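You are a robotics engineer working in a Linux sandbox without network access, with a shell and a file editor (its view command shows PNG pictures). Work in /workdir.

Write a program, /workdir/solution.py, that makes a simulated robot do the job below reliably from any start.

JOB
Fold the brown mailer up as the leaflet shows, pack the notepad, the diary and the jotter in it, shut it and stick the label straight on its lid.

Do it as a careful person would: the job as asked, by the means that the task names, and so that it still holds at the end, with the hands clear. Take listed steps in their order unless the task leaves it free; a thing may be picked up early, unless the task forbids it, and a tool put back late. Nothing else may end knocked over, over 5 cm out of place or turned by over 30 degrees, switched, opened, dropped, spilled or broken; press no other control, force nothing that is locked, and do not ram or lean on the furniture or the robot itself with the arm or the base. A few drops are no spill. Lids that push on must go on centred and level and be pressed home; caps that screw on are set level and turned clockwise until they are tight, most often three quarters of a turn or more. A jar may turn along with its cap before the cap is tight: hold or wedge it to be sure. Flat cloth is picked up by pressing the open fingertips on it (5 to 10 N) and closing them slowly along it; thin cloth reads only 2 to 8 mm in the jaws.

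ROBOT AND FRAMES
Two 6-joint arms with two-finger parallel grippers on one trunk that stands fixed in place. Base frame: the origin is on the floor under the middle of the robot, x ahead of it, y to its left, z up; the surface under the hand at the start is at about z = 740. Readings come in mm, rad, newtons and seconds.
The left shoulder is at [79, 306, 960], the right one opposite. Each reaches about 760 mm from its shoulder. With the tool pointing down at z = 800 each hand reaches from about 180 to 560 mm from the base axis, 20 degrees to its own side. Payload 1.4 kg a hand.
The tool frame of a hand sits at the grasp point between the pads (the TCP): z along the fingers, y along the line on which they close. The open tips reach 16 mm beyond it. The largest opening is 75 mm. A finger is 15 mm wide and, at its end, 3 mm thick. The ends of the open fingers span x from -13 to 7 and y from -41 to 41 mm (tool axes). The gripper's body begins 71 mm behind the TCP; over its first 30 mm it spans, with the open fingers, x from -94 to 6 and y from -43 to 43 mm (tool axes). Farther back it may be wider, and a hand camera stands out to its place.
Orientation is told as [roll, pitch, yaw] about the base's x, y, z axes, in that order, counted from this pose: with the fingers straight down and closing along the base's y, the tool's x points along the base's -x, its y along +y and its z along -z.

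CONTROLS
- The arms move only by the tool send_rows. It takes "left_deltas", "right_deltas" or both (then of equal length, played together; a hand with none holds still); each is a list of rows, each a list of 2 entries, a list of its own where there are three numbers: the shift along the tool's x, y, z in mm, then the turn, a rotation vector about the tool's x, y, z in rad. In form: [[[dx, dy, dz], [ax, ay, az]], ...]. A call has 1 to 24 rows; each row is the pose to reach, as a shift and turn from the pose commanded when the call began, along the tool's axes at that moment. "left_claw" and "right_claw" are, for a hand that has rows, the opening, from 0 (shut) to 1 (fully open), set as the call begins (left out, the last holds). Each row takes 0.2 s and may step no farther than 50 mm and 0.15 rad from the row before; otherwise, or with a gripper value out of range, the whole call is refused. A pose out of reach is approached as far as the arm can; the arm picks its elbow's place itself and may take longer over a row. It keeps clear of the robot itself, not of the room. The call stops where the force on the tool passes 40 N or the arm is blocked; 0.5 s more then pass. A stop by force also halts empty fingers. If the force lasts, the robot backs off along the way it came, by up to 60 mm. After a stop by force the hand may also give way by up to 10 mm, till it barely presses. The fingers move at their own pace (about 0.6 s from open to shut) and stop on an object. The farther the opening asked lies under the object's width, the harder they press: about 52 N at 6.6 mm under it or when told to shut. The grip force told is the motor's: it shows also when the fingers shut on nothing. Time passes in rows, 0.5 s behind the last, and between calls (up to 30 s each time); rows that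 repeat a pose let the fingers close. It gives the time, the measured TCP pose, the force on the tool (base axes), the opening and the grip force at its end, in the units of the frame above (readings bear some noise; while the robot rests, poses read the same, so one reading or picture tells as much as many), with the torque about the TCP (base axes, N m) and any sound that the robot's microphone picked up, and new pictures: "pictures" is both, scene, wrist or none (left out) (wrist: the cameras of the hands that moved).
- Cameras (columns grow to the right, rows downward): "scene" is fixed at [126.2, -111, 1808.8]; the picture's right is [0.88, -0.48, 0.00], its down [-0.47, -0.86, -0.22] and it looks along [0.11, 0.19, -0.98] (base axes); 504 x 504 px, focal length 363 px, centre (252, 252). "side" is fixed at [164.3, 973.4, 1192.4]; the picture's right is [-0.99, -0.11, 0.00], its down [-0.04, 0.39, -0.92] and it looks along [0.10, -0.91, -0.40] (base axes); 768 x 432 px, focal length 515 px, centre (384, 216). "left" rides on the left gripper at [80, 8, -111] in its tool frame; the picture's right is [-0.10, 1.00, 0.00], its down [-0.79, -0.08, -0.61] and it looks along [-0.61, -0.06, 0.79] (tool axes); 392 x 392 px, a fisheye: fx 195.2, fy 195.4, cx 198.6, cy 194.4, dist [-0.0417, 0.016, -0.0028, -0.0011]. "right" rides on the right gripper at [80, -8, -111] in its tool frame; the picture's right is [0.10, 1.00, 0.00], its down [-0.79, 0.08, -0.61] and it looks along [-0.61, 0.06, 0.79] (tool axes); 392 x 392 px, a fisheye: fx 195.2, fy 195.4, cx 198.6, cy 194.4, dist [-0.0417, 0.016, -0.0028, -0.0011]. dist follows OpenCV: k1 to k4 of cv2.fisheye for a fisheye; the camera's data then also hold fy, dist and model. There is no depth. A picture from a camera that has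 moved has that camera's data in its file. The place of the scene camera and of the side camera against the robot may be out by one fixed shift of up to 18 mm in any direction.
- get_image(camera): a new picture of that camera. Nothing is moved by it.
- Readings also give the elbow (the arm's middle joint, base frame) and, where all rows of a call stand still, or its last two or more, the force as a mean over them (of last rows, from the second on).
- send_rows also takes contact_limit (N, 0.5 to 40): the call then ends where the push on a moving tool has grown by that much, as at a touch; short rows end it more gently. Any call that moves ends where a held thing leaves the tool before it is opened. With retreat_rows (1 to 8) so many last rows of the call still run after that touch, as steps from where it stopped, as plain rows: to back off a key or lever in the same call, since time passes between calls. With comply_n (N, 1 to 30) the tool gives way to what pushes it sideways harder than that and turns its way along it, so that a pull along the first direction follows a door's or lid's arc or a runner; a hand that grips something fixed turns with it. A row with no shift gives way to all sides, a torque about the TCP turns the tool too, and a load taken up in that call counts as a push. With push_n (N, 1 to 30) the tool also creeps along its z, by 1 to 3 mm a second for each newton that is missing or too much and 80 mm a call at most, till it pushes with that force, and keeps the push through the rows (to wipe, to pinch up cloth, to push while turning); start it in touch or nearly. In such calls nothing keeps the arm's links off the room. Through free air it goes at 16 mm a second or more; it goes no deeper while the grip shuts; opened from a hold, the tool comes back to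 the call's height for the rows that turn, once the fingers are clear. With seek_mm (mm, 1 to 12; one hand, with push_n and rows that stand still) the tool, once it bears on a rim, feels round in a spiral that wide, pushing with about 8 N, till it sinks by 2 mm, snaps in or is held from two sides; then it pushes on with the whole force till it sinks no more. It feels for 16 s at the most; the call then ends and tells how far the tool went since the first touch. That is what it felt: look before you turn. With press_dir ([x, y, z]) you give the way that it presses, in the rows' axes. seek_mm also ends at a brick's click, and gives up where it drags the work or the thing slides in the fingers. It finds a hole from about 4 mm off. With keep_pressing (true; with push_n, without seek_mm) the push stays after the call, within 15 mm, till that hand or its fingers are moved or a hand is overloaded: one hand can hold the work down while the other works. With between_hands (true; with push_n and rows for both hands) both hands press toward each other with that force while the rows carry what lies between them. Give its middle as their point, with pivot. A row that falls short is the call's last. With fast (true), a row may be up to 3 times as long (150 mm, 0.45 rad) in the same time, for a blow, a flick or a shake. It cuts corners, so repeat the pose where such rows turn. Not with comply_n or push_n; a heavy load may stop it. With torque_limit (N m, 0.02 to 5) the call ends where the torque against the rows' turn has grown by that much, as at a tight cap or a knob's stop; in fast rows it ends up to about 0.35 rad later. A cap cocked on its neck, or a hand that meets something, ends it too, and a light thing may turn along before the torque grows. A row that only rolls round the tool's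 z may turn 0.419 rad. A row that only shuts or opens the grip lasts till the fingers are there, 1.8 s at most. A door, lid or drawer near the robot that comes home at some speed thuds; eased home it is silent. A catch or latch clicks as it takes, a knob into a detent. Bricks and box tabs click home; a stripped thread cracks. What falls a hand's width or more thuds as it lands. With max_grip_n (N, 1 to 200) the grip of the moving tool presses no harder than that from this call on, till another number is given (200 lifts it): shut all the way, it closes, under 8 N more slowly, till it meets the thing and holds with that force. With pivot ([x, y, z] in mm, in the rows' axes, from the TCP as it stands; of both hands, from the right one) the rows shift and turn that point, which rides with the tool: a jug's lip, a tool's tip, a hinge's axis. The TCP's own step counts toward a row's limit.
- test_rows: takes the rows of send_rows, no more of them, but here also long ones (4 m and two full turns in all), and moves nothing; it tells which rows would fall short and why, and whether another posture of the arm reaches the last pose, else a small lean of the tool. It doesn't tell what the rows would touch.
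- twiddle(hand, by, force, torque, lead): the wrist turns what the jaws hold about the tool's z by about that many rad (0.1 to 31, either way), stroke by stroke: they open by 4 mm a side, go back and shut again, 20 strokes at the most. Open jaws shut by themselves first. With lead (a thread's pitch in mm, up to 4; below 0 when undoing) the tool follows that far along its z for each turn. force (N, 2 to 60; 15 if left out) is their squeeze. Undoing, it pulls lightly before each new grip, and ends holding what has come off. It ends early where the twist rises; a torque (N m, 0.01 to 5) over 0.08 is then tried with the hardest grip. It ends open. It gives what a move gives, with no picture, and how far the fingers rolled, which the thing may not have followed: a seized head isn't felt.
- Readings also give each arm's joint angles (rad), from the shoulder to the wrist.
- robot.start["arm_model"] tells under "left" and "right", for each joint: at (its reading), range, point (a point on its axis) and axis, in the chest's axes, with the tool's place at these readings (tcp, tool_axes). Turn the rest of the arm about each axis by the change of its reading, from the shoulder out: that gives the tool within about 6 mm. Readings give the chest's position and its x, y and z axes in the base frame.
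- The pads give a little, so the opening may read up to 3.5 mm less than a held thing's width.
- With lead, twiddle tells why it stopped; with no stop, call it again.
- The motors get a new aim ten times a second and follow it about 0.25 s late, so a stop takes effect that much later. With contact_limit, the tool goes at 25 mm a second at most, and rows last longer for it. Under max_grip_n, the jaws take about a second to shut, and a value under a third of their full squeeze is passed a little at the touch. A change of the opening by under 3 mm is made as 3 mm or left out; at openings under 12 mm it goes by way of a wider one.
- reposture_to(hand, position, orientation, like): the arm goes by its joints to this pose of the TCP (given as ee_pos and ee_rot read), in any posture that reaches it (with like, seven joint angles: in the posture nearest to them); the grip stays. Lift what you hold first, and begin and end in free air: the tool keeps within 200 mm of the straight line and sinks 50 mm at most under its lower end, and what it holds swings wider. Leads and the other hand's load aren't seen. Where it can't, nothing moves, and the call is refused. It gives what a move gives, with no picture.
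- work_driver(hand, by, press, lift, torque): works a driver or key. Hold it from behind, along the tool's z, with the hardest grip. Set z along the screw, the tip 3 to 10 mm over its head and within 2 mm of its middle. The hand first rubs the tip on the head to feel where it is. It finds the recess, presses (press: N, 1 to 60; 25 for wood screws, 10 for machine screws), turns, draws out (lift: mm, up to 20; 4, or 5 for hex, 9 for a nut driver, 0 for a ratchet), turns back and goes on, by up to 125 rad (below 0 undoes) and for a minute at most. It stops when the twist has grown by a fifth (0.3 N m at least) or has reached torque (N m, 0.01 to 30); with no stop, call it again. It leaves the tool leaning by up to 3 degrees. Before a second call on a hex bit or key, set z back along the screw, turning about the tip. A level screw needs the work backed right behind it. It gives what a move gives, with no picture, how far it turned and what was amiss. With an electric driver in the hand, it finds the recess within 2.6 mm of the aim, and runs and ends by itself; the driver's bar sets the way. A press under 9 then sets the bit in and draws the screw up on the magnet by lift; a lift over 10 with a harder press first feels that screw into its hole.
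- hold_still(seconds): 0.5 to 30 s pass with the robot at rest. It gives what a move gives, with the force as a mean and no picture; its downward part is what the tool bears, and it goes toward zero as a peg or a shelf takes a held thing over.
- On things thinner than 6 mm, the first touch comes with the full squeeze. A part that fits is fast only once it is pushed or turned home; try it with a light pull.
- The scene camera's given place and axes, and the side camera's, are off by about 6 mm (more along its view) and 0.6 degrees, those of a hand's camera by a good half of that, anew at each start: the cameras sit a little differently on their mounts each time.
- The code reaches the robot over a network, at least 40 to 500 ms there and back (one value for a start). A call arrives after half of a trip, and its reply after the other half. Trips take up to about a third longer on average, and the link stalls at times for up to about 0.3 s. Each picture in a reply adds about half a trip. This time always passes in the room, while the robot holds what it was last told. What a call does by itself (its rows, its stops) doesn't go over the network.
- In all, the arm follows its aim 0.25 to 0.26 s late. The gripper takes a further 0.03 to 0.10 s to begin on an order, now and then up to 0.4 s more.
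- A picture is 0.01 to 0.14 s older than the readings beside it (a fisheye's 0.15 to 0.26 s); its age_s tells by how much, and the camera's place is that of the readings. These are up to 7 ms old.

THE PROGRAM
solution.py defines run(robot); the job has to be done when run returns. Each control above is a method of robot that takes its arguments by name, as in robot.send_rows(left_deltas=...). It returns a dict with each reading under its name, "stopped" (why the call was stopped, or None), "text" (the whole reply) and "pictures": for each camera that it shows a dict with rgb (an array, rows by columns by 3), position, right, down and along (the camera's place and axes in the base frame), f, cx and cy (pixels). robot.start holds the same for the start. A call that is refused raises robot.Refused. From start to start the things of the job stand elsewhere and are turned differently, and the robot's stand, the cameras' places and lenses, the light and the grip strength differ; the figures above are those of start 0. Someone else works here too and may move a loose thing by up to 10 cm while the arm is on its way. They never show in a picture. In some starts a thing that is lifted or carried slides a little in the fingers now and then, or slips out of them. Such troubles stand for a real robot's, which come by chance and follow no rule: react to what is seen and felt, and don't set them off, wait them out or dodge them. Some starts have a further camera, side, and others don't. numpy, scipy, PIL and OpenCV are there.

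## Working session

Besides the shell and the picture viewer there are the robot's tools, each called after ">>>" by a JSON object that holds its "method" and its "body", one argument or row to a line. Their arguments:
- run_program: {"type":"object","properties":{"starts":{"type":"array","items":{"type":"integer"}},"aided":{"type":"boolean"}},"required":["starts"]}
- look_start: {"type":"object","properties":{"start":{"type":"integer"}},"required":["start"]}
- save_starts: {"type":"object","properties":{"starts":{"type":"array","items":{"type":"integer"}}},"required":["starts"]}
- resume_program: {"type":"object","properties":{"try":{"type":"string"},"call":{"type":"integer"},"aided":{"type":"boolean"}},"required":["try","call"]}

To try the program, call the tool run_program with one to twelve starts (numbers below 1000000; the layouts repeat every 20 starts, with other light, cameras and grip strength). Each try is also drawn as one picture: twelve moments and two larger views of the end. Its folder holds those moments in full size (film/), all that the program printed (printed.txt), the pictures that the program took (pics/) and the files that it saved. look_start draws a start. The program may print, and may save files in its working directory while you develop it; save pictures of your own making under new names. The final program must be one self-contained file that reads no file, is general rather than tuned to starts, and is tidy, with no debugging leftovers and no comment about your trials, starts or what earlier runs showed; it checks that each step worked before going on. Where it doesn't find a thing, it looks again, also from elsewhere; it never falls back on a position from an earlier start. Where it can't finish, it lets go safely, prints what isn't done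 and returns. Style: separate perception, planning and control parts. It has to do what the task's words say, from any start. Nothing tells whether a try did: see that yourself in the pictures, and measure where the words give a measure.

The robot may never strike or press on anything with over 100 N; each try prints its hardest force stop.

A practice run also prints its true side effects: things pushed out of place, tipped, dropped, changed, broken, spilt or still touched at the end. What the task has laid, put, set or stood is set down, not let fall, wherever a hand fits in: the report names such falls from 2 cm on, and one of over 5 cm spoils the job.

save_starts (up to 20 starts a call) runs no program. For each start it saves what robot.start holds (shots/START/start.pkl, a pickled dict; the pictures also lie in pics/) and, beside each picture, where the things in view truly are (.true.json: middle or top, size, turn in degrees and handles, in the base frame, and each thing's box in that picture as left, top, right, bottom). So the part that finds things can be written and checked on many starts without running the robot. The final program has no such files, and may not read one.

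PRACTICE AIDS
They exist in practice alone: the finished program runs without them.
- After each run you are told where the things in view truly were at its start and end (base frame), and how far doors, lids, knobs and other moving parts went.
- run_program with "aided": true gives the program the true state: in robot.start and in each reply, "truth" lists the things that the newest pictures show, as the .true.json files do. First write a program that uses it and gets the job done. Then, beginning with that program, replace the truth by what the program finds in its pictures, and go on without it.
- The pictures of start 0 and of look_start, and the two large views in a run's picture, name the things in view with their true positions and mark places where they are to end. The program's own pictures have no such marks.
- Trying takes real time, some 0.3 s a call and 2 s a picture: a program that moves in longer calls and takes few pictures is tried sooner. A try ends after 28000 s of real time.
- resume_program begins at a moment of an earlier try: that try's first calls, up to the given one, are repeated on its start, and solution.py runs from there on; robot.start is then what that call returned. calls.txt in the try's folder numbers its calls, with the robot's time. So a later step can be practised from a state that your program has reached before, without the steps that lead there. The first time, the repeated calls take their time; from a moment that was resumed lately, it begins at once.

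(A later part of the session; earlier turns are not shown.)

```bash
cd /workdir; cat src/a_geometry.py src/b_arm.py
```

```text
"""Fold a roll-end mailer, pack three books into it, shut it and label it.

Lengths are in mm and angles in degrees unless a name says otherwise.  The
mailer's frame has its origin under the middle of the floor panel, u toward
the lid, v to the left and z up.
"""
import re

import cv2
import numpy as np
from scipy import ndimage
from scipy.optimize import least_squares
from scipy.spatial.transform import Rotation

# =============================================================================
# Geometry
# =============================================================================

TABLE_Z = 740.0
HANDS = ("left", "right")
SIDE = {"left": 1, "right": -1}
OTHER = {"left": "right", "right": "left"}
TOOL_DOWN = np.diag([-1.0, 1.0, -1.0])


def vec(*a):
    return np.array(a, float)


def unit(v):
    return np.asarray(v, float) / np.linalg.norm(v)


def rot(w):
    """Rotation matrix of a rotation vector (rad)."""
    x, y, z = w
    angle = (x * x + y * y + z * z) ** 0.5
    if angle < 1e-12:
        return np.eye(3)
    k = np.array([[0, -z, y], [z, 0, -x], [-y, x, 0]]) / angle
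    return np.eye(3) + np.sin(angle) * k + (1 - np.cos(angle)) * (k @ k)


def rotvec(matrix):
    return Rotation.from_matrix(matrix).as_rotvec()


def rx(deg):
    return rot((np.radians(deg), 0, 0))


def ry(deg):
    return rot((0, np.radians(deg), 0))


def rz(deg):
    return rot((0, 0, np.radians(deg)))


def wrap(deg, period=360.0):
    return (deg + period / 2) % period - period / 2


class Pose:
    """A rigid motion: a rotation R, then a shift p."""

    def __init__(self, p=(0, 0, 0), R=None):
        self.p = np.array(p, float)
        self.R = np.eye(3) if R is None else R

    def __matmul__(self, other):
        return Pose(self.p + self.R @ other.p, self.R @ other.R)

    def __call__(self, points):
        return np.asarray(points, float) @ self.R.T + self.p

    def inv(self):
        return Pose(-self.R.T @ self.p, self.R.T)

    def shifted(self, d):
        return Pose(self.p + d, self.R)

    def toward(self, other, share):
        turn = rotvec(self.R.T @ other.R)
        return Pose(self.p + share * (other.p - self.p), self.R @ rot(share * turn))

    def gap(self, other):
        """Distance (mm) and angle (rad) to another pose."""
        return np.linalg.norm(other.p - self.p), np.linalg.norm(rotvec(self.R.T @ other.R))

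    @property
    def yaw(self):
        return np.degrees(np.arctan2(self.R[1, 0], self.R[0, 0]))


def on_table(x, y, yaw):
    return Pose((x, y, TABLE_Z), rz(yaw))


# ---- The die-cut blank ------------------------------------------------------

CARD = 3.0


def arc(u, v, radius, start, end, n=6):
    return [(u + radius * np.cos(a), v + radius * np.sin(a)) for a in np.radians(np.linspace(start, end, n))]


def both_sides(half):
    return half + [(u, -v) for u, v in reversed(half)]


def die_cut():
    """name -> (parent, a point of its crease, the crease's axis, outline), parents first."""
    panels = {
        "floor": (None, None, None, both_sides([(-59, 108.2), (59, 108.2)])),
        "front": ("floor", (-59, 0), (0, 1),
                  both_sides([(-106.5, 0.01), (-107.8, 5), (-111.5, 8.7), (-116.5, 10), (-116.5, 105), (-59, 105)])),
        "back": ("floor", (59, 0), (0, -1), both_sides([(59, 105), (117, 105)])),
        "lid": ("back", (117, 0), (0, -1), both_sides([(117, 97.5), (231, 97.5)])),
        "tuck": ("lid", (231, 0), (0, -1), both_sides([(231, 92.5)] + arc(263.5, 72.5, 20, 90, 0))),
    }
    ear = [(61.5, 105), (61.5, 155), (65, 159.5), (100, 159.5), (114, 135), (115, 105)]
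    flaps = {
        "front ear": ("front", 105, [(-u, v) for u, v in ear]),
        "back ear": ("back", 105, ear),
        "outer": ("floor", 108.2, [(-59, 108.2), (-59, 166.3), (59, 166.3), (59, 108.2)]),
        "top": ("outer", 166.3, [(-56, 166.3), (-56, 173.2), (56, 173.2), (56, 166.3)]),
        "inner": ("top", 173.2, [(-56, 173.2), (-53, 228.5), (53, 228.5), (56, 173.2)]),
        "wing": ("lid", 97.5, [(119.5, 97.5), (125, 113), (135, 126), (150, 137), (169, 146), (207.5, 146),
                               (225, 97.5)]),
    }
    for hand, s in SIDE.items():
        for name, (parent, v, outline) in flaps.items():
            parent = f"{hand} {parent}" if parent in flaps else parent
            panels[f"{hand} {name}"] = (parent, (0, s * v), (s, 0), [(a, s * b) for a, b in outline])
    return panels


PANELS = die_cut()
CREASES = [name for name in PANELS if name != "floor"]


def panel_poses(folds):
    """Where each panel's flat coordinates go, in the mailer's frame, at these crease angles."""
    poses = {}
    for name, (parent, point, axis, _) in PANELS.items():
        if parent is None:
            poses[name] = Pose()
            continue
        R = rot(np.radians(folds.get(name, 0.0)) * vec(*axis, 0))
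        pivot = vec(*point, CARD / 2)
        poses[name] = poses[parent] @ Pose(pivot - R @ pivot, R)
    return poses


def outline_samples(outline, spacing):
    """Points along a polygon, with the outward normal at each."""
    corners = np.array(outline, float)
    following = np.roll(corners, -1, 0)
    sense = np.sign(np.sum(corners[:, 0] * following[:, 1] - corners[:, 1] * following[:, 0]))
    points, normals = [], []
    for a, b in zip(corners, following):
        length = np.linalg.norm(b - a)
        count = int(round(length / spacing))
        for i in range(count):
            points.append(a + (b - a) * (i + 0.5) / count)
            normals.append(sense * vec(b[1] - a[1], a[0] - b[0]) / length)
    return np.array(points), np.array(normals)


# =============================================================================
# The arm's model
# =============================================================================

JOINTS = [0, 1, 3, 4, 5, 6]                                  # the third listed joint is a dummy
STIFFNESS = vec(80, 80, 80, 12, 12, 12)                      # N m / rad
FRICTION = np.radians([0.26, 0.75, 0.55, 0.42, 0.44, 0.40])  # how far a moving joint trails its aim
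TIP = vec(2, 0, 16)                                          # the shut fingertips in the tool's frame
FULL_OPENING = 75.0


def camera_mount(hand):
    s = SIDE[hand]
    axes = np.column_stack([(-0.097 * s, 0.9953, 0), (-0.7875, -0.0767 * s, -0.6115), (-0.6086, -0.0595 * s, 0.7913)])
    return Pose((80.3, 7.9 * s, -111.3), Rotation.from_matrix(axes).as_matrix())


def nudge(x):
    """A small rigid motion from three shifts and three turns."""
    return Pose(x[:3], rot(np.radians(x[3:6])))


class ArmModel:
    """Kinematics of one arm, as its motors tell it and, after calibration, as it truly is.

    errors: joint offsets (6), camera mount (6), arm base (6), sag under gravity (5).
    """

    ERROR_MEAN = np.r_[np.zeros(16), -0.8, 0, 0.05, 0.04, 0.25, 0.5, 0.4]
    ERROR_SIGMA = np.r_[[1.5] * 6, [3.0] * 3, [0.4] * 3, [4.0] * 3, 1.0, 1.5, 0.5, 0.03, 0.05, 0.15, 0.4, 0.3]

    def __init__(self, start, hand):
        model = start["arm_model"][hand]
        chest = Pose(start["chest position"], np.array(start["chest axes"], float).T)
        self.at = np.array(model["at"])[JOINTS]
        self.low, self.high = np.array(model["range"])[JOINTS].T
        self.points = chest(np.array(model["point"])[JOINTS])
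        self.axes = np.array([unit(a) for a in np.array(model["axis"])[JOINTS]]) @ chest.R.T
        self.home = chest @ Pose(model["tcp"], Rotation.from_matrix(np.array(model["tool_axes"]).T).as_matrix())
        self.mount = camera_mount(hand)
        self.errors = self.ERROR_MEAN.copy()

    def chain(self, q):
        """The tool's pose, and a point on and the direction of each joint's axis."""
        R, shift = np.eye(3), np.zeros(3)
        points, axes = np.empty((6, 3)), np.empty((6, 3))
        for i in range(6):
            points[i], axes[i] = R @ self.points[i] + shift, R @ self.axes[i]
            R = R @ rot(self.axes[i] * (q[i] - self.at[i]))
            shift = points[i] - R @ self.points[i]
        return Pose(shift, R) @ self.home, points, axes

    def told(self, q):
        return self.chain(q)[0]

    def gravity_torque(self, q):
        tool, points, axes = self.chain(q)
        centres = np.array([points[0], (points[1] + points[2]) / 2, (points[2] + points[3]) / 2,
                            points[4], points[5], tool((-40, 0, -85))])
        weights = np.triu(np.ones((6, 6))) * vec(0, 1.3, 1.0, 0.45, 0.4, 0.7) * 9.81e-3
        lever = weights @ centres - weights.sum(1)[:, None] * points
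        return lever[:, 0] * axes[:, 1] - lever[:, 1] * axes[:, 0]

    def true(self, q, errors=None, torque=None):
        e = self.errors if errors is None else errors
        torque = self.gravity_torque(q) if torque is None else torque
        sag = np.r_[0, e[18:22] * torque[1:5], e[22] * np.tanh(torque[5] / 0.05)]
        base = Pose(self.points[0]) @ nudge(e[12:18]) @ Pose(-self.points[0])
        return base @ self.told(q + np.radians(e[:6] + sag))

    def camera(self, q, errors=None, torque=None):
        e = self.errors if errors is None else errors
        return self.true(q, e, torque) @ self.mount @ nudge(e[6:12])

    def solve(self, target, seed, forward=None, margin=0.0):
        """Joint angles that bring the tool to a pose, and what is left over (mm)."""
        q = np.array(seed, float)
        for _ in range(40):
            tool, points, axes = self.chain(q)
            now = forward(q) if forward else tool
            miss = np.r_[target.p - now.p, 200 * rotvec(target.R @ now.R.T)]
            if np.linalg.norm(miss) < 0.05:
                break
            J = np.hstack([np.cross(axes, tool.p - points), 200 * axes]).T
            step = J.T @ np.linalg.solve(J @ J.T + 25 * np.eye(6), miss)
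            q = np.clip(q + step * min(1.0, 0.4 / np.abs(step).max()), self.low + margin, self.high - margin)
        return q, np.linalg.norm(miss)

    def give(self, q, aim):
        """How far the soft joints must be aimed beyond q to exert the aim's force and torque."""
        tool, points, axes = self.chain(q)
        return (np.cross(axes, tool(aim.point) - points) @ aim.force + axes @ aim.torque) * 1e-3 / STIFFNESS


def hand_axes(yaw=0.0, forward=0.0, left=0.0):
    """The tool turned by yaw about the vertical, its fingers then swung forward and to the left."""
    swing = np.radians(vec(left, -forward, 0))
    return rot(swing) @ rz(yaw) @ TOOL_DOWN


class Aim:
    """Where a point of the tool shall be, how the tool is turned, and what force it shall exert there."""

    torque = np.zeros(3)

    def __init__(self, place, R, force=(0, 0, 0), point=TIP, torque=(0, 0, 0)):
        self.place, self.R = np.array(place, float), R
        self.force, self.point, self.torque = (np.array(a, float) for a in (force, point, torque))

    @property
    def pose(self):
        return Pose(self.place - self.R @ self.point, self.R)

    def toward(self, other, share):
        here = Pose(self.pose(other.point), self.R).toward(Pose(other.place, other.R), share)
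        return Aim(here.p, here.R, self.force + share * (other.force - self.force), other.point,
                   self.torque + share * (other.torque - self.torque))

    def shifted(self, d, force=None):
        return Aim(self.place + d, self.R, self.force if force is None else force, self.point)
```

```bash
cd /workdir; cat src/c_vision.py src/d_scene.py
```

```text
# =============================================================================
# Perception
# =============================================================================

class Picture:
    """A camera's picture with its lens, its given pose and its colour classes."""

    def __init__(self, name, data):
        self.name = name
        self.rgb = np.asarray(data["rgb"])
        axes = np.column_stack([data["right"], data["down"], data["along"]])
        self.pose = Pose(data["position"], Rotation.from_matrix(axes).as_matrix())
        self.focal = vec(data["f"], data.get("fy", data["f"]))
        self.centre = vec(data["cx"], data["cy"]) - 0.5
        self.dist = np.array(data["dist"], float) if data.get("model") == "fisheye" else None
        self.smooth = cv2.GaussianBlur(self.rgb.astype(np.float32), (0, 0), 0.6) + 2.0
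        red, green, blue = np.moveaxis(self.smooth, 2, 0)
        self.light = self.smooth.mean(2)
        self.warm, self.yellow = np.log(red / green), np.log(green / blue)
        self.table = (self.warm < -0.06) & (self.yellow > -0.3) & (self.light > 22)
        self.card = (self.warm > 0.09) & (self.warm + self.yellow > 0.3) & (self.yellow > 0.13) & (self.light > 25)

    def project(self, points, pose=None):
        """Pixels of base-frame points, seen from the given pose."""
        pose = pose or self.pose
        local = (np.asarray(points, float) - pose.p) @ pose.R
        if self.dist is None:
            return self.centre + self.focal * local[..., :2] / np.maximum(local[..., 2:], 1.0)
        radius = np.hypot(local[..., 0], local[..., 1]) + 1e-9
        angle = np.arctan2(radius, local[..., 2])
        return self.centre + self.focal * local[..., :2] * (self._bent(np.minimum(angle, 1.7)) / radius)[..., None]

    def _bent(self, angle):
        k, t = self.dist, angle * angle
        return angle * (1 + t * (k[0] + t * (k[1] + t * (k[2] + t * k[3]))))

    def rays(self, pixels):
        """Unit directions of pixels in the camera's own axes."""
        xy = (np.asarray(pixels, float) - self.centre) / self.focal
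        radius = np.linalg.norm(xy, axis=-1, keepdims=True) + 1e-9
        if self.dist is None:
            angle = np.arctan(radius)
        else:
            angles = np.linspace(0, 1.7, 400)
            angle = np.interp(radius, self._bent(angles), angles)
        return np.concatenate([xy / radius * np.sin(angle), np.cos(angle)], -1)

    def inside(self, pixels):
        height, width = self.light.shape
        ok = ((pixels >= 2) & (pixels <= (width - 3, height - 3))).all(-1)
        if self.dist is not None:
            ok &= np.linalg.norm(pixels - self.centre, axis=-1) < 192
        return ok

    @staticmethod
    def sample(layer, pixels):
        flat = np.asarray(pixels, np.float32).reshape(-1, 2)
        layer = layer.astype(np.float32, copy=False)
        planes = [layer] if layer.ndim == 2 else np.moveaxis(layer, 2, 0)
        values = [ndimage.map_coordinates(p, flat.T[::-1], order=1) for p in planes]
        return np.stack(values, -1).reshape(np.shape(pixels)[:-1] + layer.shape[2:])


class Shape:
    """The mailer's panels and edge samples, placed by a pose and crease angles."""

    def __init__(self, spacing=5.0):
        self.samples = {}
        for name, (_, _, _, outline) in PANELS.items():
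            points, normals = outline_samples(outline, spacing)
            rim, _ = outline_samples(outline, 12.0)
            self.samples[name] = (points, normals)

    def edges(self, pose, folds):
        """Edge points on both faces, the edge's direction there and its outward normal."""
        poses = panel_poses(folds)
        faces, along, outward = [], [], []
        for name, (points, normals) in self.samples.items():
            place = pose @ poses[name]
            zero = np.zeros((len(points), 1))
            faces.append(np.stack([place(np.hstack([points, zero + z])) for z in (0, CARD)], 1))
            along.append(np.hstack([-normals[:, 1:], normals[:, :1], zero]) @ place.R.T)
            outward.append(np.hstack([normals, zero]) @ place.R.T)
        return np.concatenate(faces), np.concatenate(along), np.concatenate(outward)

    @staticmethod
    def mask(picture, camera, pose, folds, scale=2):
        """The mailer's silhouette, drawn `scale` times finer than the picture."""
        mask = np.zeros(np.array(picture.light.shape) * scale, np.uint8)
        for name, place in panel_poses(folds).items():
            corners = np.array(PANELS[name][3], float)
            steps = np.linspace(0, 1, 6, endpoint=False)[:, None]
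            rim = (corners[:, None] + steps * (np.roll(corners, -1, 0) - corners)[:, None]).reshape(-1, 2)
            for z in (0, CARD / 2, CARD):
                pixels = picture.project((pose @ place)(np.column_stack([rim, np.full(len(rim), z)])), camera)
                pixels = np.clip((pixels + 0.5) * scale - 0.5, -4000, 4000)
                cv2.fillPoly(mask, [np.round(pixels * 8).astype(np.int32)], 1, shift=3)
        return mask


SHAPE = Shape()


def silhouette(picture, camera, pose, folds):
    """Edge samples on the mailer's outline: (index, face), pixel, outward normal in the picture."""
    faces, along, _ = SHAPE.edges(pose, folds)
    pixels = picture.project(faces, camera)
    tangent = picture.project(faces[:, 0] + along, camera) - pixels[:, 0]
    tangent /= np.linalg.norm(tangent, axis=1, keepdims=True) + 1e-9
    normal = tangent[:, ::-1] * (1, -1)
    mask = SHAPE.mask(picture, camera, pose, folds)
    found = []
    for sign in (1, -1):
        face = (sign * np.einsum("nfk,nk->nf", pixels, normal)).argmax(1)
        pixel = pixels[np.arange(len(face)), face]
        ok = picture.inside(pixel)
        for reach in (1.5, 3.0):
            probe = np.round((pixel + sign * reach * normal + 0.5) * 2 - 0.5).astype(int)
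            probe = np.clip(probe, 0, np.array(mask.shape[::-1]) - 1)
            ok &= mask[probe[:, 1], probe[:, 0]] == 0
        found.append((np.flatnonzero(ok), face[ok], pixel[ok], sign * normal[ok]))
    return [np.concatenate(part) for part in zip(*found)]


def card_edges(picture, pixels, normals, reach):
    """How far along each normal the nearest step from card to table lies (nan: none)."""
    steps = np.arange(-reach - 3, reach + 3.01, 0.5)
    line = pixels[:, None] + steps[:, None] * normals[:, None]
    seen = picture.inside(line)
    card = (picture.sample(picture.card, line) > 0.5) & seen
    table = (picture.sample(picture.table, line) > 0.5) & seen
    colour = picture.sample(picture.smooth, line)
    level = colour[..., 0] - colour[..., 1] - 0.04 * colour[..., 1]
    k = np.arange(6, len(steps) - 6)
    middle = (level[:, k - 4] + level[:, k + 5]) / 2
    crossing = (level[:, k] >= middle) & (level[:, k + 1] < middle) & card[:, k - 5] & table[:, k + 6]
    offset = steps[k] + 0.5 * (level[:, k] - middle) / np.maximum(level[:, k] - level[:, k + 1], 1e-6)
    offset = np.where(crossing, offset, np.inf)
    best = offset[np.arange(len(offset)), np.abs(offset).argmin(1)]
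    return np.where(np.isfinite(best), best, np.nan)


def fit_edges(pictures, state, sigmas, reaches, start=None):
    """Fit parameters so that the mailer's drawn outline lies on its edges in the pictures.

    state(x) gives (camera poses, the mailer's pose, crease angles); the prior on x is zero
    with these sigmas.  Returns x, its covariance and the share of the outline that was matched.
    """
    sigmas = np.asarray(sigmas, float)
    x = np.zeros(len(sigmas)) if start is None else np.array(start, float)
    for reach in reaches:
        cameras, pose, folds = state(x)
        matches, drawn = [], 0
        for picture, camera in zip(pictures, cameras):
            index, face, pixel, normal = silhouette(picture, camera, pose, folds)
            offset = card_edges(picture, pixel, normal, reach) if len(index) else np.zeros(0)
            ok = np.isfinite(offset)
            matches.append((index[ok], face[ok], pixel[ok] + offset[ok, None] * normal[ok], normal[ok]))
            drawn += len(index)

        def residuals(y):
            cams, place, angles = state(y)
            faces = SHAPE.edges(place, angles)[0]
            return np.concatenate([np.einsum("nk,nk->n", p.project(faces[i, f], c) - target, n)
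                                   for p, c, (i, f, target, n) in zip(pictures, cams, matches)])

        r = residuals(x)
        nudges = np.diag(sigmas * 1e-3)
        J = np.column_stack([(residuals(x + d) - r) * 1e3 for d in nudges])
        step, scale = np.zeros(len(x)), max(0.6, reach / 4)
        for _ in range(8):
            weight = 0.5 / scale ** 2 / (1 + ((r + J @ step) / scale) ** 2) ** 2
            H = J.T @ (J * weight[:, None]) + np.eye(len(x))
            step = -np.linalg.solve(H, J.T @ (weight * r) + x / sigmas)
        x = x + step * sigmas
    matched = np.sum(np.abs(r + J @ step) < 1.2)
    return x, np.linalg.inv(H) * np.outer(sigmas, sigmas), matched, drawn


def table_grid(step, x_range=(100, 860), y_range=(-660, 700), z=TABLE_Z):
    xs, ys = np.arange(*x_range, step), np.arange(*y_range, step)
    X, Y = np.meshgrid(xs, ys, indexing="ij")
    return np.stack([X, Y, np.full(X.shape, z)], -1).astype(float)


def from_above(picture, layer, grid, camera=None):
    """A layer of a picture as it lies on a level grid; zero where the picture shows nothing."""
    pixels = picture.project(grid, camera)
    return picture.sample(layer, pixels) * picture.inside(pixels)


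def find_blank(pictures):
    """The flat blank's rough pose: where its outline best covers card and is ringed by table."""
    step, half = 4.0, 80
    grid = table_grid(step, (-150, 900), (-700, 700))
    evidence = sum(from_above(p, p.card.astype(np.float32) - p.table, grid) for p in pictures).astype(np.float32)
    best = (-np.inf, None)
    for yaw in np.arange(-60, 60.1, 2.0):
        stencil = np.zeros((2 * half + 1,) * 2, np.uint8)
        for _, _, _, outline in PANELS.values():
            cells = np.array(outline) @ rz(yaw)[:2, :2].T / step + half
            cv2.fillPoly(stencil, [np.round(cells[:, ::-1] * 8).astype(np.int32)], 1, shift=3)
        ringed = 2.0 * stencil - cv2.dilate(stencil, np.ones((13, 13), np.uint8))
        score = cv2.matchTemplate(evidence, ringed.astype(np.float32), cv2.TM_CCORR) / stencil.sum()
        i, j = np.unravel_index(score.argmax(), score.shape)
        if score[i, j] > best[0]:
            best = (score[i, j], on_table(*grid[i + half, j + half, :2], yaw))
    return best[1] if best[0] > 0.4 else None


def locate_camera(picture, camera, mailer):
    """A camera's pose in the flat blank's frame, with its covariance; None if too little is seen."""
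    def state(x):
        return [Pose(camera.p + x[:3], rot(np.radians(x[3:])) @ camera.R)], mailer, {}

    x, covariance, matched, drawn = fit_edges([picture], state, [15] * 3 + [4] * 3, [24, 16, 10, 6, 3, 2, 2])
    if matched < max(90, 0.4 * drawn):
        return None
    return mailer.inv() @ state(x)[0][0], covariance + np.diag([0.15] * 3 + [0.004] * 3)


class Calibration:
    """Finds the arms' errors, the fixed cameras' poses and the blank's pose from views of the flat blank."""

    FIXED_SIGMA = vec(11, 11, 12, 0.6, 0.6, 0.6)

    def __init__(self, models, mailer):
        self.models, self.mailer = models, mailer
        self.views, self.fixed = [], {}

    def joints(self, picture):
        """The joint readings at which a hand camera's picture was taken."""
        model = self.models[picture.name]
        return model.solve(picture.pose @ model.mount.inv(), model.at)[0]

    def camera(self, picture):
        if picture.name in self.models:
            return self.models[picture.name].camera(self.joints(picture))
        return self.fixed.get(picture.name, picture.pose)

    def add(self, picture):
        found = locate_camera(picture, self.camera(picture), self.mailer)
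        if found:
            q = self.joints(picture) if picture.name in self.models else None
            torque = None if q is None else self.models[picture.name].gravity_torque(q)
            self.views.append((picture.name, picture.pose, q, torque, found[0], np.linalg.cholesky(found[1])))
            self._solve()
        return found is not None

    def _solve(self):
        count = len(ArmModel.ERROR_MEAN)

        def errors(x, hand):
            first = 3 + count * HANDS.index(hand)
            return ArmModel.ERROR_MEAN + ArmModel.ERROR_SIGMA * x[first:first + count]

        def residuals(x):
            mailer, out = on_table(*x[:3]), [x[3:]]
            for name, given, q, torque, local, root in self.views:
                seen = mailer @ local
                expected = given if q is None else self.models[name].camera(q, errors(x, name), torque)
                miss = np.r_[expected.p - seen.p, np.degrees(rotvec(expected.R @ seen.R.T))]
                miss = miss / self.FIXED_SIGMA if q is None else np.linalg.solve(root, miss)
                out.append(miss / (1 + miss @ miss / 25) ** 0.25)
            return np.concatenate(out)

        x = np.r_[self.mailer.p[:2], self.mailer.yaw, np.concatenate(
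            [(self.models[h].errors - ArmModel.ERROR_MEAN) / ArmModel.ERROR_SIGMA for h in HANDS])]
        x = least_squares(residuals, x, method="lm", xtol=1e-4, ftol=1e-4).x
        self.mailer = on_table(*x[:3])
        for hand in HANDS:
            self.models[hand].errors = errors(x, hand)
        self.fixed = {name: self.mailer @ local for name, _, q, _, local, _ in self.views if q is None}
```

```bash
cd /workdir; cat src/e_control.py; cat harness.py
```

```text
# =============================================================================
# Control
# =============================================================================

class Failed(Exception):
    """A step did not work."""


class Blocked(Failed):
    """A move was stopped or fell short."""


class Arm:
    """One arm's state: what was read last, what is aimed at and what was commanded for it."""

    def __init__(self, start, hand):
        self.hand = hand
        self.model = ArmModel(start, hand)
        self.q = self.model.at.copy()
        self.read(start)
        self.restart()

    def read(self, reply):
        h = self.hand
        R = Rotation.from_euler("xyz", reply[f"{h}_ee_rot"]).as_matrix() @ TOOL_DOWN
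        self.reading = Pose(reply[f"{h}_ee_pos"], R)
        self.q = self.model.solve(self.reading, np.array(reply[f"{h}_joint angles"])[JOINTS])[0]
        self.width = reply[f"{h}_width"]
        self.force = np.array(reply[f"{h}_ft_force"], float)

    def restart(self):
        """Take the arm's present place as its aim and its command."""
        self.command = self.reading
        self.aim_q, self.slack = self.q.copy(), np.zeros(6)
        self.aim = Aim(self.tip(), self.pose.R)

    @property
    def pose(self):
        return self.model.true(self.q)

    def tip(self, point=TIP):
        return self.pose(point)

    def commands(self, aims):
        """For each aim: the joints it needs, the lead against their friction, and the pose to command."""
        q, slack, out = self.aim_q, self.slack, []
        for aim in aims:
            new, miss = self.model.solve(aim.pose, q, self.model.true, margin=0.02)
            if miss > 3:
                raise Blocked(f"the {self.hand} hand cannot reach {aim.place.round()}")
            slack = np.clip(slack + (new - q) / np.radians(0.2), -1, 1)
            q = new
            joints = q + FRICTION * slack + self.model.give(q, aim)
            out.append((aim, q, slack, self.model.told(np.clip(joints, self.model.low, self.model.high))))
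        return out


class Rig:
    """Both arms, moved by true poses and forces."""

    ROW_TIME, ROW_SHIFT, ROW_TURN, ROWS = 0.2, 48.0, 0.145, 24

    def __init__(self, robot):
        self.robot = robot
        self.arms = {hand: Arm(robot.start, hand) for hand in HANDS}
        self.cameras = set(robot.start["pictures"])
        self.heard = ""

    def __getitem__(self, hand):
        return self.arms[hand]

    def picture(self, camera):
        return Picture(camera, self.robot.get_image(camera=camera)["pictures"][camera])

    def move(self, paths, speed=200.0, claws=None, rest=0, **options):
        """Run the hands together through their lists of aims; claws are openings in mm."""
        paths = {h: p if isinstance(p, list) else [p] for h, p in paths.items()}
        rows = self._rows(paths, speed)
        plan = {h: self[h].commands(aims + aims[-1:] * rest) for h, aims in rows.items()}
        self._send(plan, claws or {}, options)

    def grip(self, hand, opening, rows=3, **options):
        arm = self[hand]
        self._send({hand: [(arm.aim, arm.aim_q, arm.slack, arm.command)] * rows}, {hand: opening}, options)

    def settle(self, hands, tolerance=1.0, tries=3):
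        """Work off what friction has left between hands in free air and their aims."""
        for attempt in range(tries):
            plan = {}
            for arm in (self[h] for h in hands):
                if np.linalg.norm(arm.tip(arm.aim.point) - arm.aim.place) < tolerance:
                    continue
                left = arm.aim_q - arm.q
                ahead = arm.model.solve(arm.command, arm.q)[0] - arm.q
                lead = np.where(np.sign(ahead) == np.sign(left), np.abs(ahead), 0.9 * FRICTION)
                lead = np.clip(lead, 0.7 * FRICTION, 2.0 * FRICTION) * np.sign(left)
                lead = np.where(np.abs(left) > np.radians(0.07), lead, 0.0)
                plan[arm.hand] = [(arm.aim, arm.aim_q, np.clip(lead / FRICTION, -1, 1),
                                   arm.model.told(arm.aim_q + lead))] * 2
            if not plan:
                return
            self._send(plan, {}, {})

    def _rows(self, paths, speed):
        rows = {h: [] for h in paths}
        now = {h: self[h].aim for h in paths}
        for leg in range(max(map(len, paths.values()))):
            goals = {h: path[min(leg, len(path) - 1)] for h, path in paths.items()}
            count = 1
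            for h, goal in goals.items():
                shift, turn = Pose(now[h].pose(goal.point), now[h].R).gap(Pose(goal.place, goal.R))
                count = max(count, shift / min(speed * self.ROW_TIME, 40.0), turn / 0.12,
                            np.linalg.norm(goal.force - now[h].force) / 3.0)
            count = int(np.ceil(count))
            for h, goal in goals.items():
                rows[h] += [now[h].toward(goal, (i + 1) / count) for i in range(count)]
            now = goals
        return rows

    def _split_long_rows(self, plan):
        last = {h: self[h].command for h in plan}
        out = {h: [] for h in plan}
        for row in zip(*plan.values()):
            row = dict(zip(plan, row))
            gaps = np.array([last[h].gap(row[h][3]) for h in plan])
            count = max(1, int(np.ceil((gaps / (self.ROW_SHIFT, self.ROW_TURN)).max())))
            for h in plan:
                out[h] += [row[h][:3] + (last[h].toward(row[h][3], (i + 1) / count),) for i in range(count)]
                last[h] = row[h][3]
        return out

    def _send(self, plan, claws, options):
        plan = self._split_long_rows(plan)
        self.heard = ""
        for first in range(0, len(next(iter(plan.values()))), self.ROWS):
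            call = dict(options)
            for h, rows in plan.items():
                steps = [self[h].command.inv() @ row[3] for row in rows[first:first + self.ROWS]]
                call[f"{h}_deltas"] = [[s.p.tolist(), rotvec(s.R).tolist()] for s in steps]
                if h in claws:
                    call[f"{h}_claw"] = float(np.clip(claws[h] / FULL_OPENING, 0, 1))
            reply = self.robot.send_rows(**call)
            self.heard += reply["text"]
            for arm in self.arms.values():
                arm.read(reply)
            if reply["stopped"] or "out of reach" in reply["text"]:
                for h in plan:
                    self[h].restart()
                raise Blocked(reply["stopped"] or re.search(r".*out of reach.*", reply["text"]).group())
            for h, rows in plan.items():
                arm = self[h]
                arm.aim, arm.aim_q, arm.slack, arm.command = rows[first:first + self.ROWS][-1]
import sys,pickle,glob,cv2,os,time,numpy as np
import lib
from lib import *
class Rec:
    """dev wrapper: counts calls, logs, keeps pictures with truth"""
    def __init__(s,robot,n=0,verbose=True):
        s.rb=robot; s.start=robot.start; s.Refused=robot.Refused; s.n=n; s.T={}; s.job=None; s.verbose=verbose; s.tag=''
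    def _do(s,name,kw):
        if s.job is not None and name!='get_image':
            os.makedirs('ck',exist_ok=True); s.job.rig.robot=None; pickle.dump((s.n,s.job),open(f'ck/{s.n}.pkl','wb')); s.job.rig.robot=s
        r=getattr(s.rb,name)(**kw); s.n+=1; s.last=r
        for c,p in (r.get('pictures') or {}).items():
            cv2.imwrite(f'pics/p{s.n:03d}{s.tag}_{c}.png',p['rgb'][...,::-1])
            pickle.dump(dict(pic=p,truth=r.get('truth'),box=getattr(s.job,'box',None),folds=dict(getattr(s.job,'folds',{}))),open(f'pics/p{s.n:03d}_{c}.pkl','wb'))
        if r.get('pictures'):
            for t in r.get('truth') or []: s.T[t['name']]=dict(t,n=s.n)
        if name=='send_rows':
            ex=[l for l in r['text'].split('\n') if l and not l.startswith(('time_s','left_','right_','chest','stops so far')) and 'allow a turn' not in l]
            if ex: print(f'   [{s.n}]',' | '.join(ex)[:260])
        return r
    def __getattr__(s,name): return lambda **kw:s._do(name,kw)
def setup(robot,resume=None,at=None,fresh=()):
    sys.stdout=open('log.txt','w',buffering=1); np.set_printoptions(precision=1,suppress=True,linewidth=200)
    if resume:
        f=f'ck/{resume[1]}' if isinstance(resume[1],int) else f'ck_{resume[1]}'
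        n,job=pickle.load(open(glob.glob(f'/workdir/runs/{resume[0]}*/{f}.pkl')[0],'rb')); rec=Rec(robot,at or n); job.rig.robot=rec
        for h in fresh: job.rig[h].read(robot.start); job.rig[h].restart()
        off=np.linalg.norm(np.array(robot.start['left_ee_pos'])-job.rig['left'].reading.p) if 'left_ee_pos' in robot.start else -1
        print('resumed at',n,'off',round(off,1))
    else:
        rec=Rec(robot); job=Job(rec)
    rec.job=job; LAST.append(job)
    return job,rec
def guard(f):
    import traceback
    def run(robot):
        try: f(robot)
        except Exception as e:
            tb=traceback.extract_tb(e.__traceback__); print('EXC',type(e).__name__,str(e)[:200],[(t.name,t.lineno) for t in tb][1:])
            if LAST:
                try: show(LAST[0],'at exc'); snap(LAST[0],'exc',('side','left','right'))
                except Exception as e2: print(e2)
    return run
LAST=[]
def ck(job,name):
    rec=job.rig.robot; job.rig.robot=None; pickle.dump((rec.n,job),open(f'ck_{name}.pkl','wb')); job.rig.robot=rec; print('CK',name,rec.n)
def show(job,tag='',hands=HANDS):
    o=[]
    for h in hands:
        a=job.rig[h]; B=job.box.inv(); t=B(a.tip(a.aim.point))
        o.append(f"{h[0]} {t} e{t-B(a.aim.place)} r{np.degrees(a.pose.gap(a.aim.pose)[1]):.0f} F{job.box.R.T@a.force} w{a.width:.0f}")
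    print(f' [{job.rig.robot.n}] {tag}',' | '.join(o))
SH={'front wall':'front','back wall':'back','lid':'lid'}
for h in HANDS:
    for a,b in (('front ear','front ear'),('back ear','back ear'),('outer wall','outer'),('wall top','top'),('inner wall','inner'),('lid wing','wing')): SH[f'{h} {a}']=f'{h} {b}'
def tfolds(truth): return {SH.get(t['name'][13:],'tuck' if 'now' in t else None):t['now'] for t in truth or [] if 'now' in t}
def brief(f): return ' '.join(f"{n if ' ' not in n else n[0].upper()+''.join(w[0] for w in n.split()[1:])}={a:.0f}" for n,a in sorted(f.items()) if abs(a)>.6)
def snap(job,tag,cams=('side',)):
    rec=job.rig.robot; rec.tag='_'+tag; T=[]
    for c in cams: T+=rec.get_image(camera=c).get('truth') or []
    rec.tag=''; m=[t for t in T if t['name']=='brown mailer']
    print(f'  TRUE[{rec.n}] {tag}',(m[-1]['centre'],m[-1]['yaw']+90,m[-1]['tilt']) if m else '',brief(tfolds(T)))
    if m: rec.box=on_table(*m[-1]['centre'][:2],m[-1]['yaw']+90)
    return tfolds(T)
CEN={'back':(88,0),'front':(-87.7,0),'lid':(174.2,0),'tuck':(257,0),'floor':(0,0)}
for h,s in SIDE.items():
    for n,c in (('back ear',(86.7,131)),('front ear',(-86.7,131)),('inner',(0,201.5)),('wing',(175.6,118.5)),('outer',(0,137.4)),('top',(0,169.8))): CEN[f'{h} {n}']=(c[0],s*c[1])
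def tstate(T,box,folds):
    """true pose and folds from a truth list; unseen folds are fitted, starting from the given ones"""
    seen=tfolds(T); miss=[n for n in CREASES if n not in seen]; obs={}
    for t in T:
        if 'now' in t: obs[SH.get(t['name'][13:],'tuck')]=t
        if t['name']=='brown mailer': obs['floor']=t
    def st(x): return Pose(box.p+x[:3],rot(x[3:6]*.01)@box.R),dict(seen,**{n:folds.get(n,0)+a for n,a in zip(miss,x[6:])})
    def res(x):
        B,f=st(x); P=panel_poses(f); r=[x[6:]*.01]
        for n,t in obs.items():
            r.append((B@P[n])((*CEN[n],1.5))-t['centre']-vec(0,0,.5))
            if n!='floor': r.append(50*((B@P[n]).R@vec(*PANELS[n][2],0)-t['axis']))
        return np.concatenate(r)
    return st(least_squares(res,np.zeros(6+len(miss))).x)
def see(job,tag,cams=('side','scene'),use=True):
    rec=job.rig.robot; rec.tag='_'+tag; T=[]
    for c in cams: T+=rec.get_image(camera=c).get('truth') or []
    rec.tag=''; B,f=tstate(T,job.box,job.folds); seen=tfolds(T)
    e=Rotation.from_matrix(B.R).as_euler('ZXY',degrees=True)[[0,2,1]]
    print(f'  TRUE[{rec.n}] {tag}',B.p-(0,0,740),'ypr',e,brief(seen),('| ~'+brief({n:a for n,a in f.items() if n not in seen})) if len(seen)<16 else '')
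    job.folds=f; rec.B=B
    if use: job.box=on_table(*B.p[:2],B.yaw) if np.abs(e[1:]).max()<4 else job.box
    return B,f
NOTE=dict(cams=('side',),on=True)
def _note(job,tag):
    if NOTE['on']: show(job,tag); keep=dict(job.folds); job.folds=getattr(job,'tf',keep); job.tf=see(job,tag,NOTE['cams'],False)[1]; job.folds=keep
Job.note=_note
def _locate(job,*a,**k):
    job.folds=getattr(job,'tf',job.folds); B,f=see(job,'loc',('side','scene'),False); job.tf=dict(f); v=B.R[:,1]; yaw=np.degrees(np.arctan2(-v[0],v[1]))
    u=rz(-yaw)@B.R[:,0]; job.tilt=np.degrees(np.arctan2(-u[2],u[0]))
    job.box=on_table(*(B((59,0,1.5))[:2]-rz(yaw)[:2,0]*(59+1.5*np.sin(np.radians(job.tilt)))),yaw)
    if abs(job.tilt)>4: print('     box',job.box.p[:2],round(yaw,1),'tilt',round(job.tilt,1))
Job.locate=_locate
def tab(f,h):
    a=np.radians(np.cumsum([f.get(f'{h} {n}',0) for n in ('outer','top','inner')])); l=vec(58.1,6.9,59.0)
    return f"{h[0]}tab v{108.2+l@np.cos(a):.1f} z{1.5+l@np.sin(a):.1f} "+str([round(f.get(f'{h} {n}',0),1) for n in ('outer','top','inner')])
```

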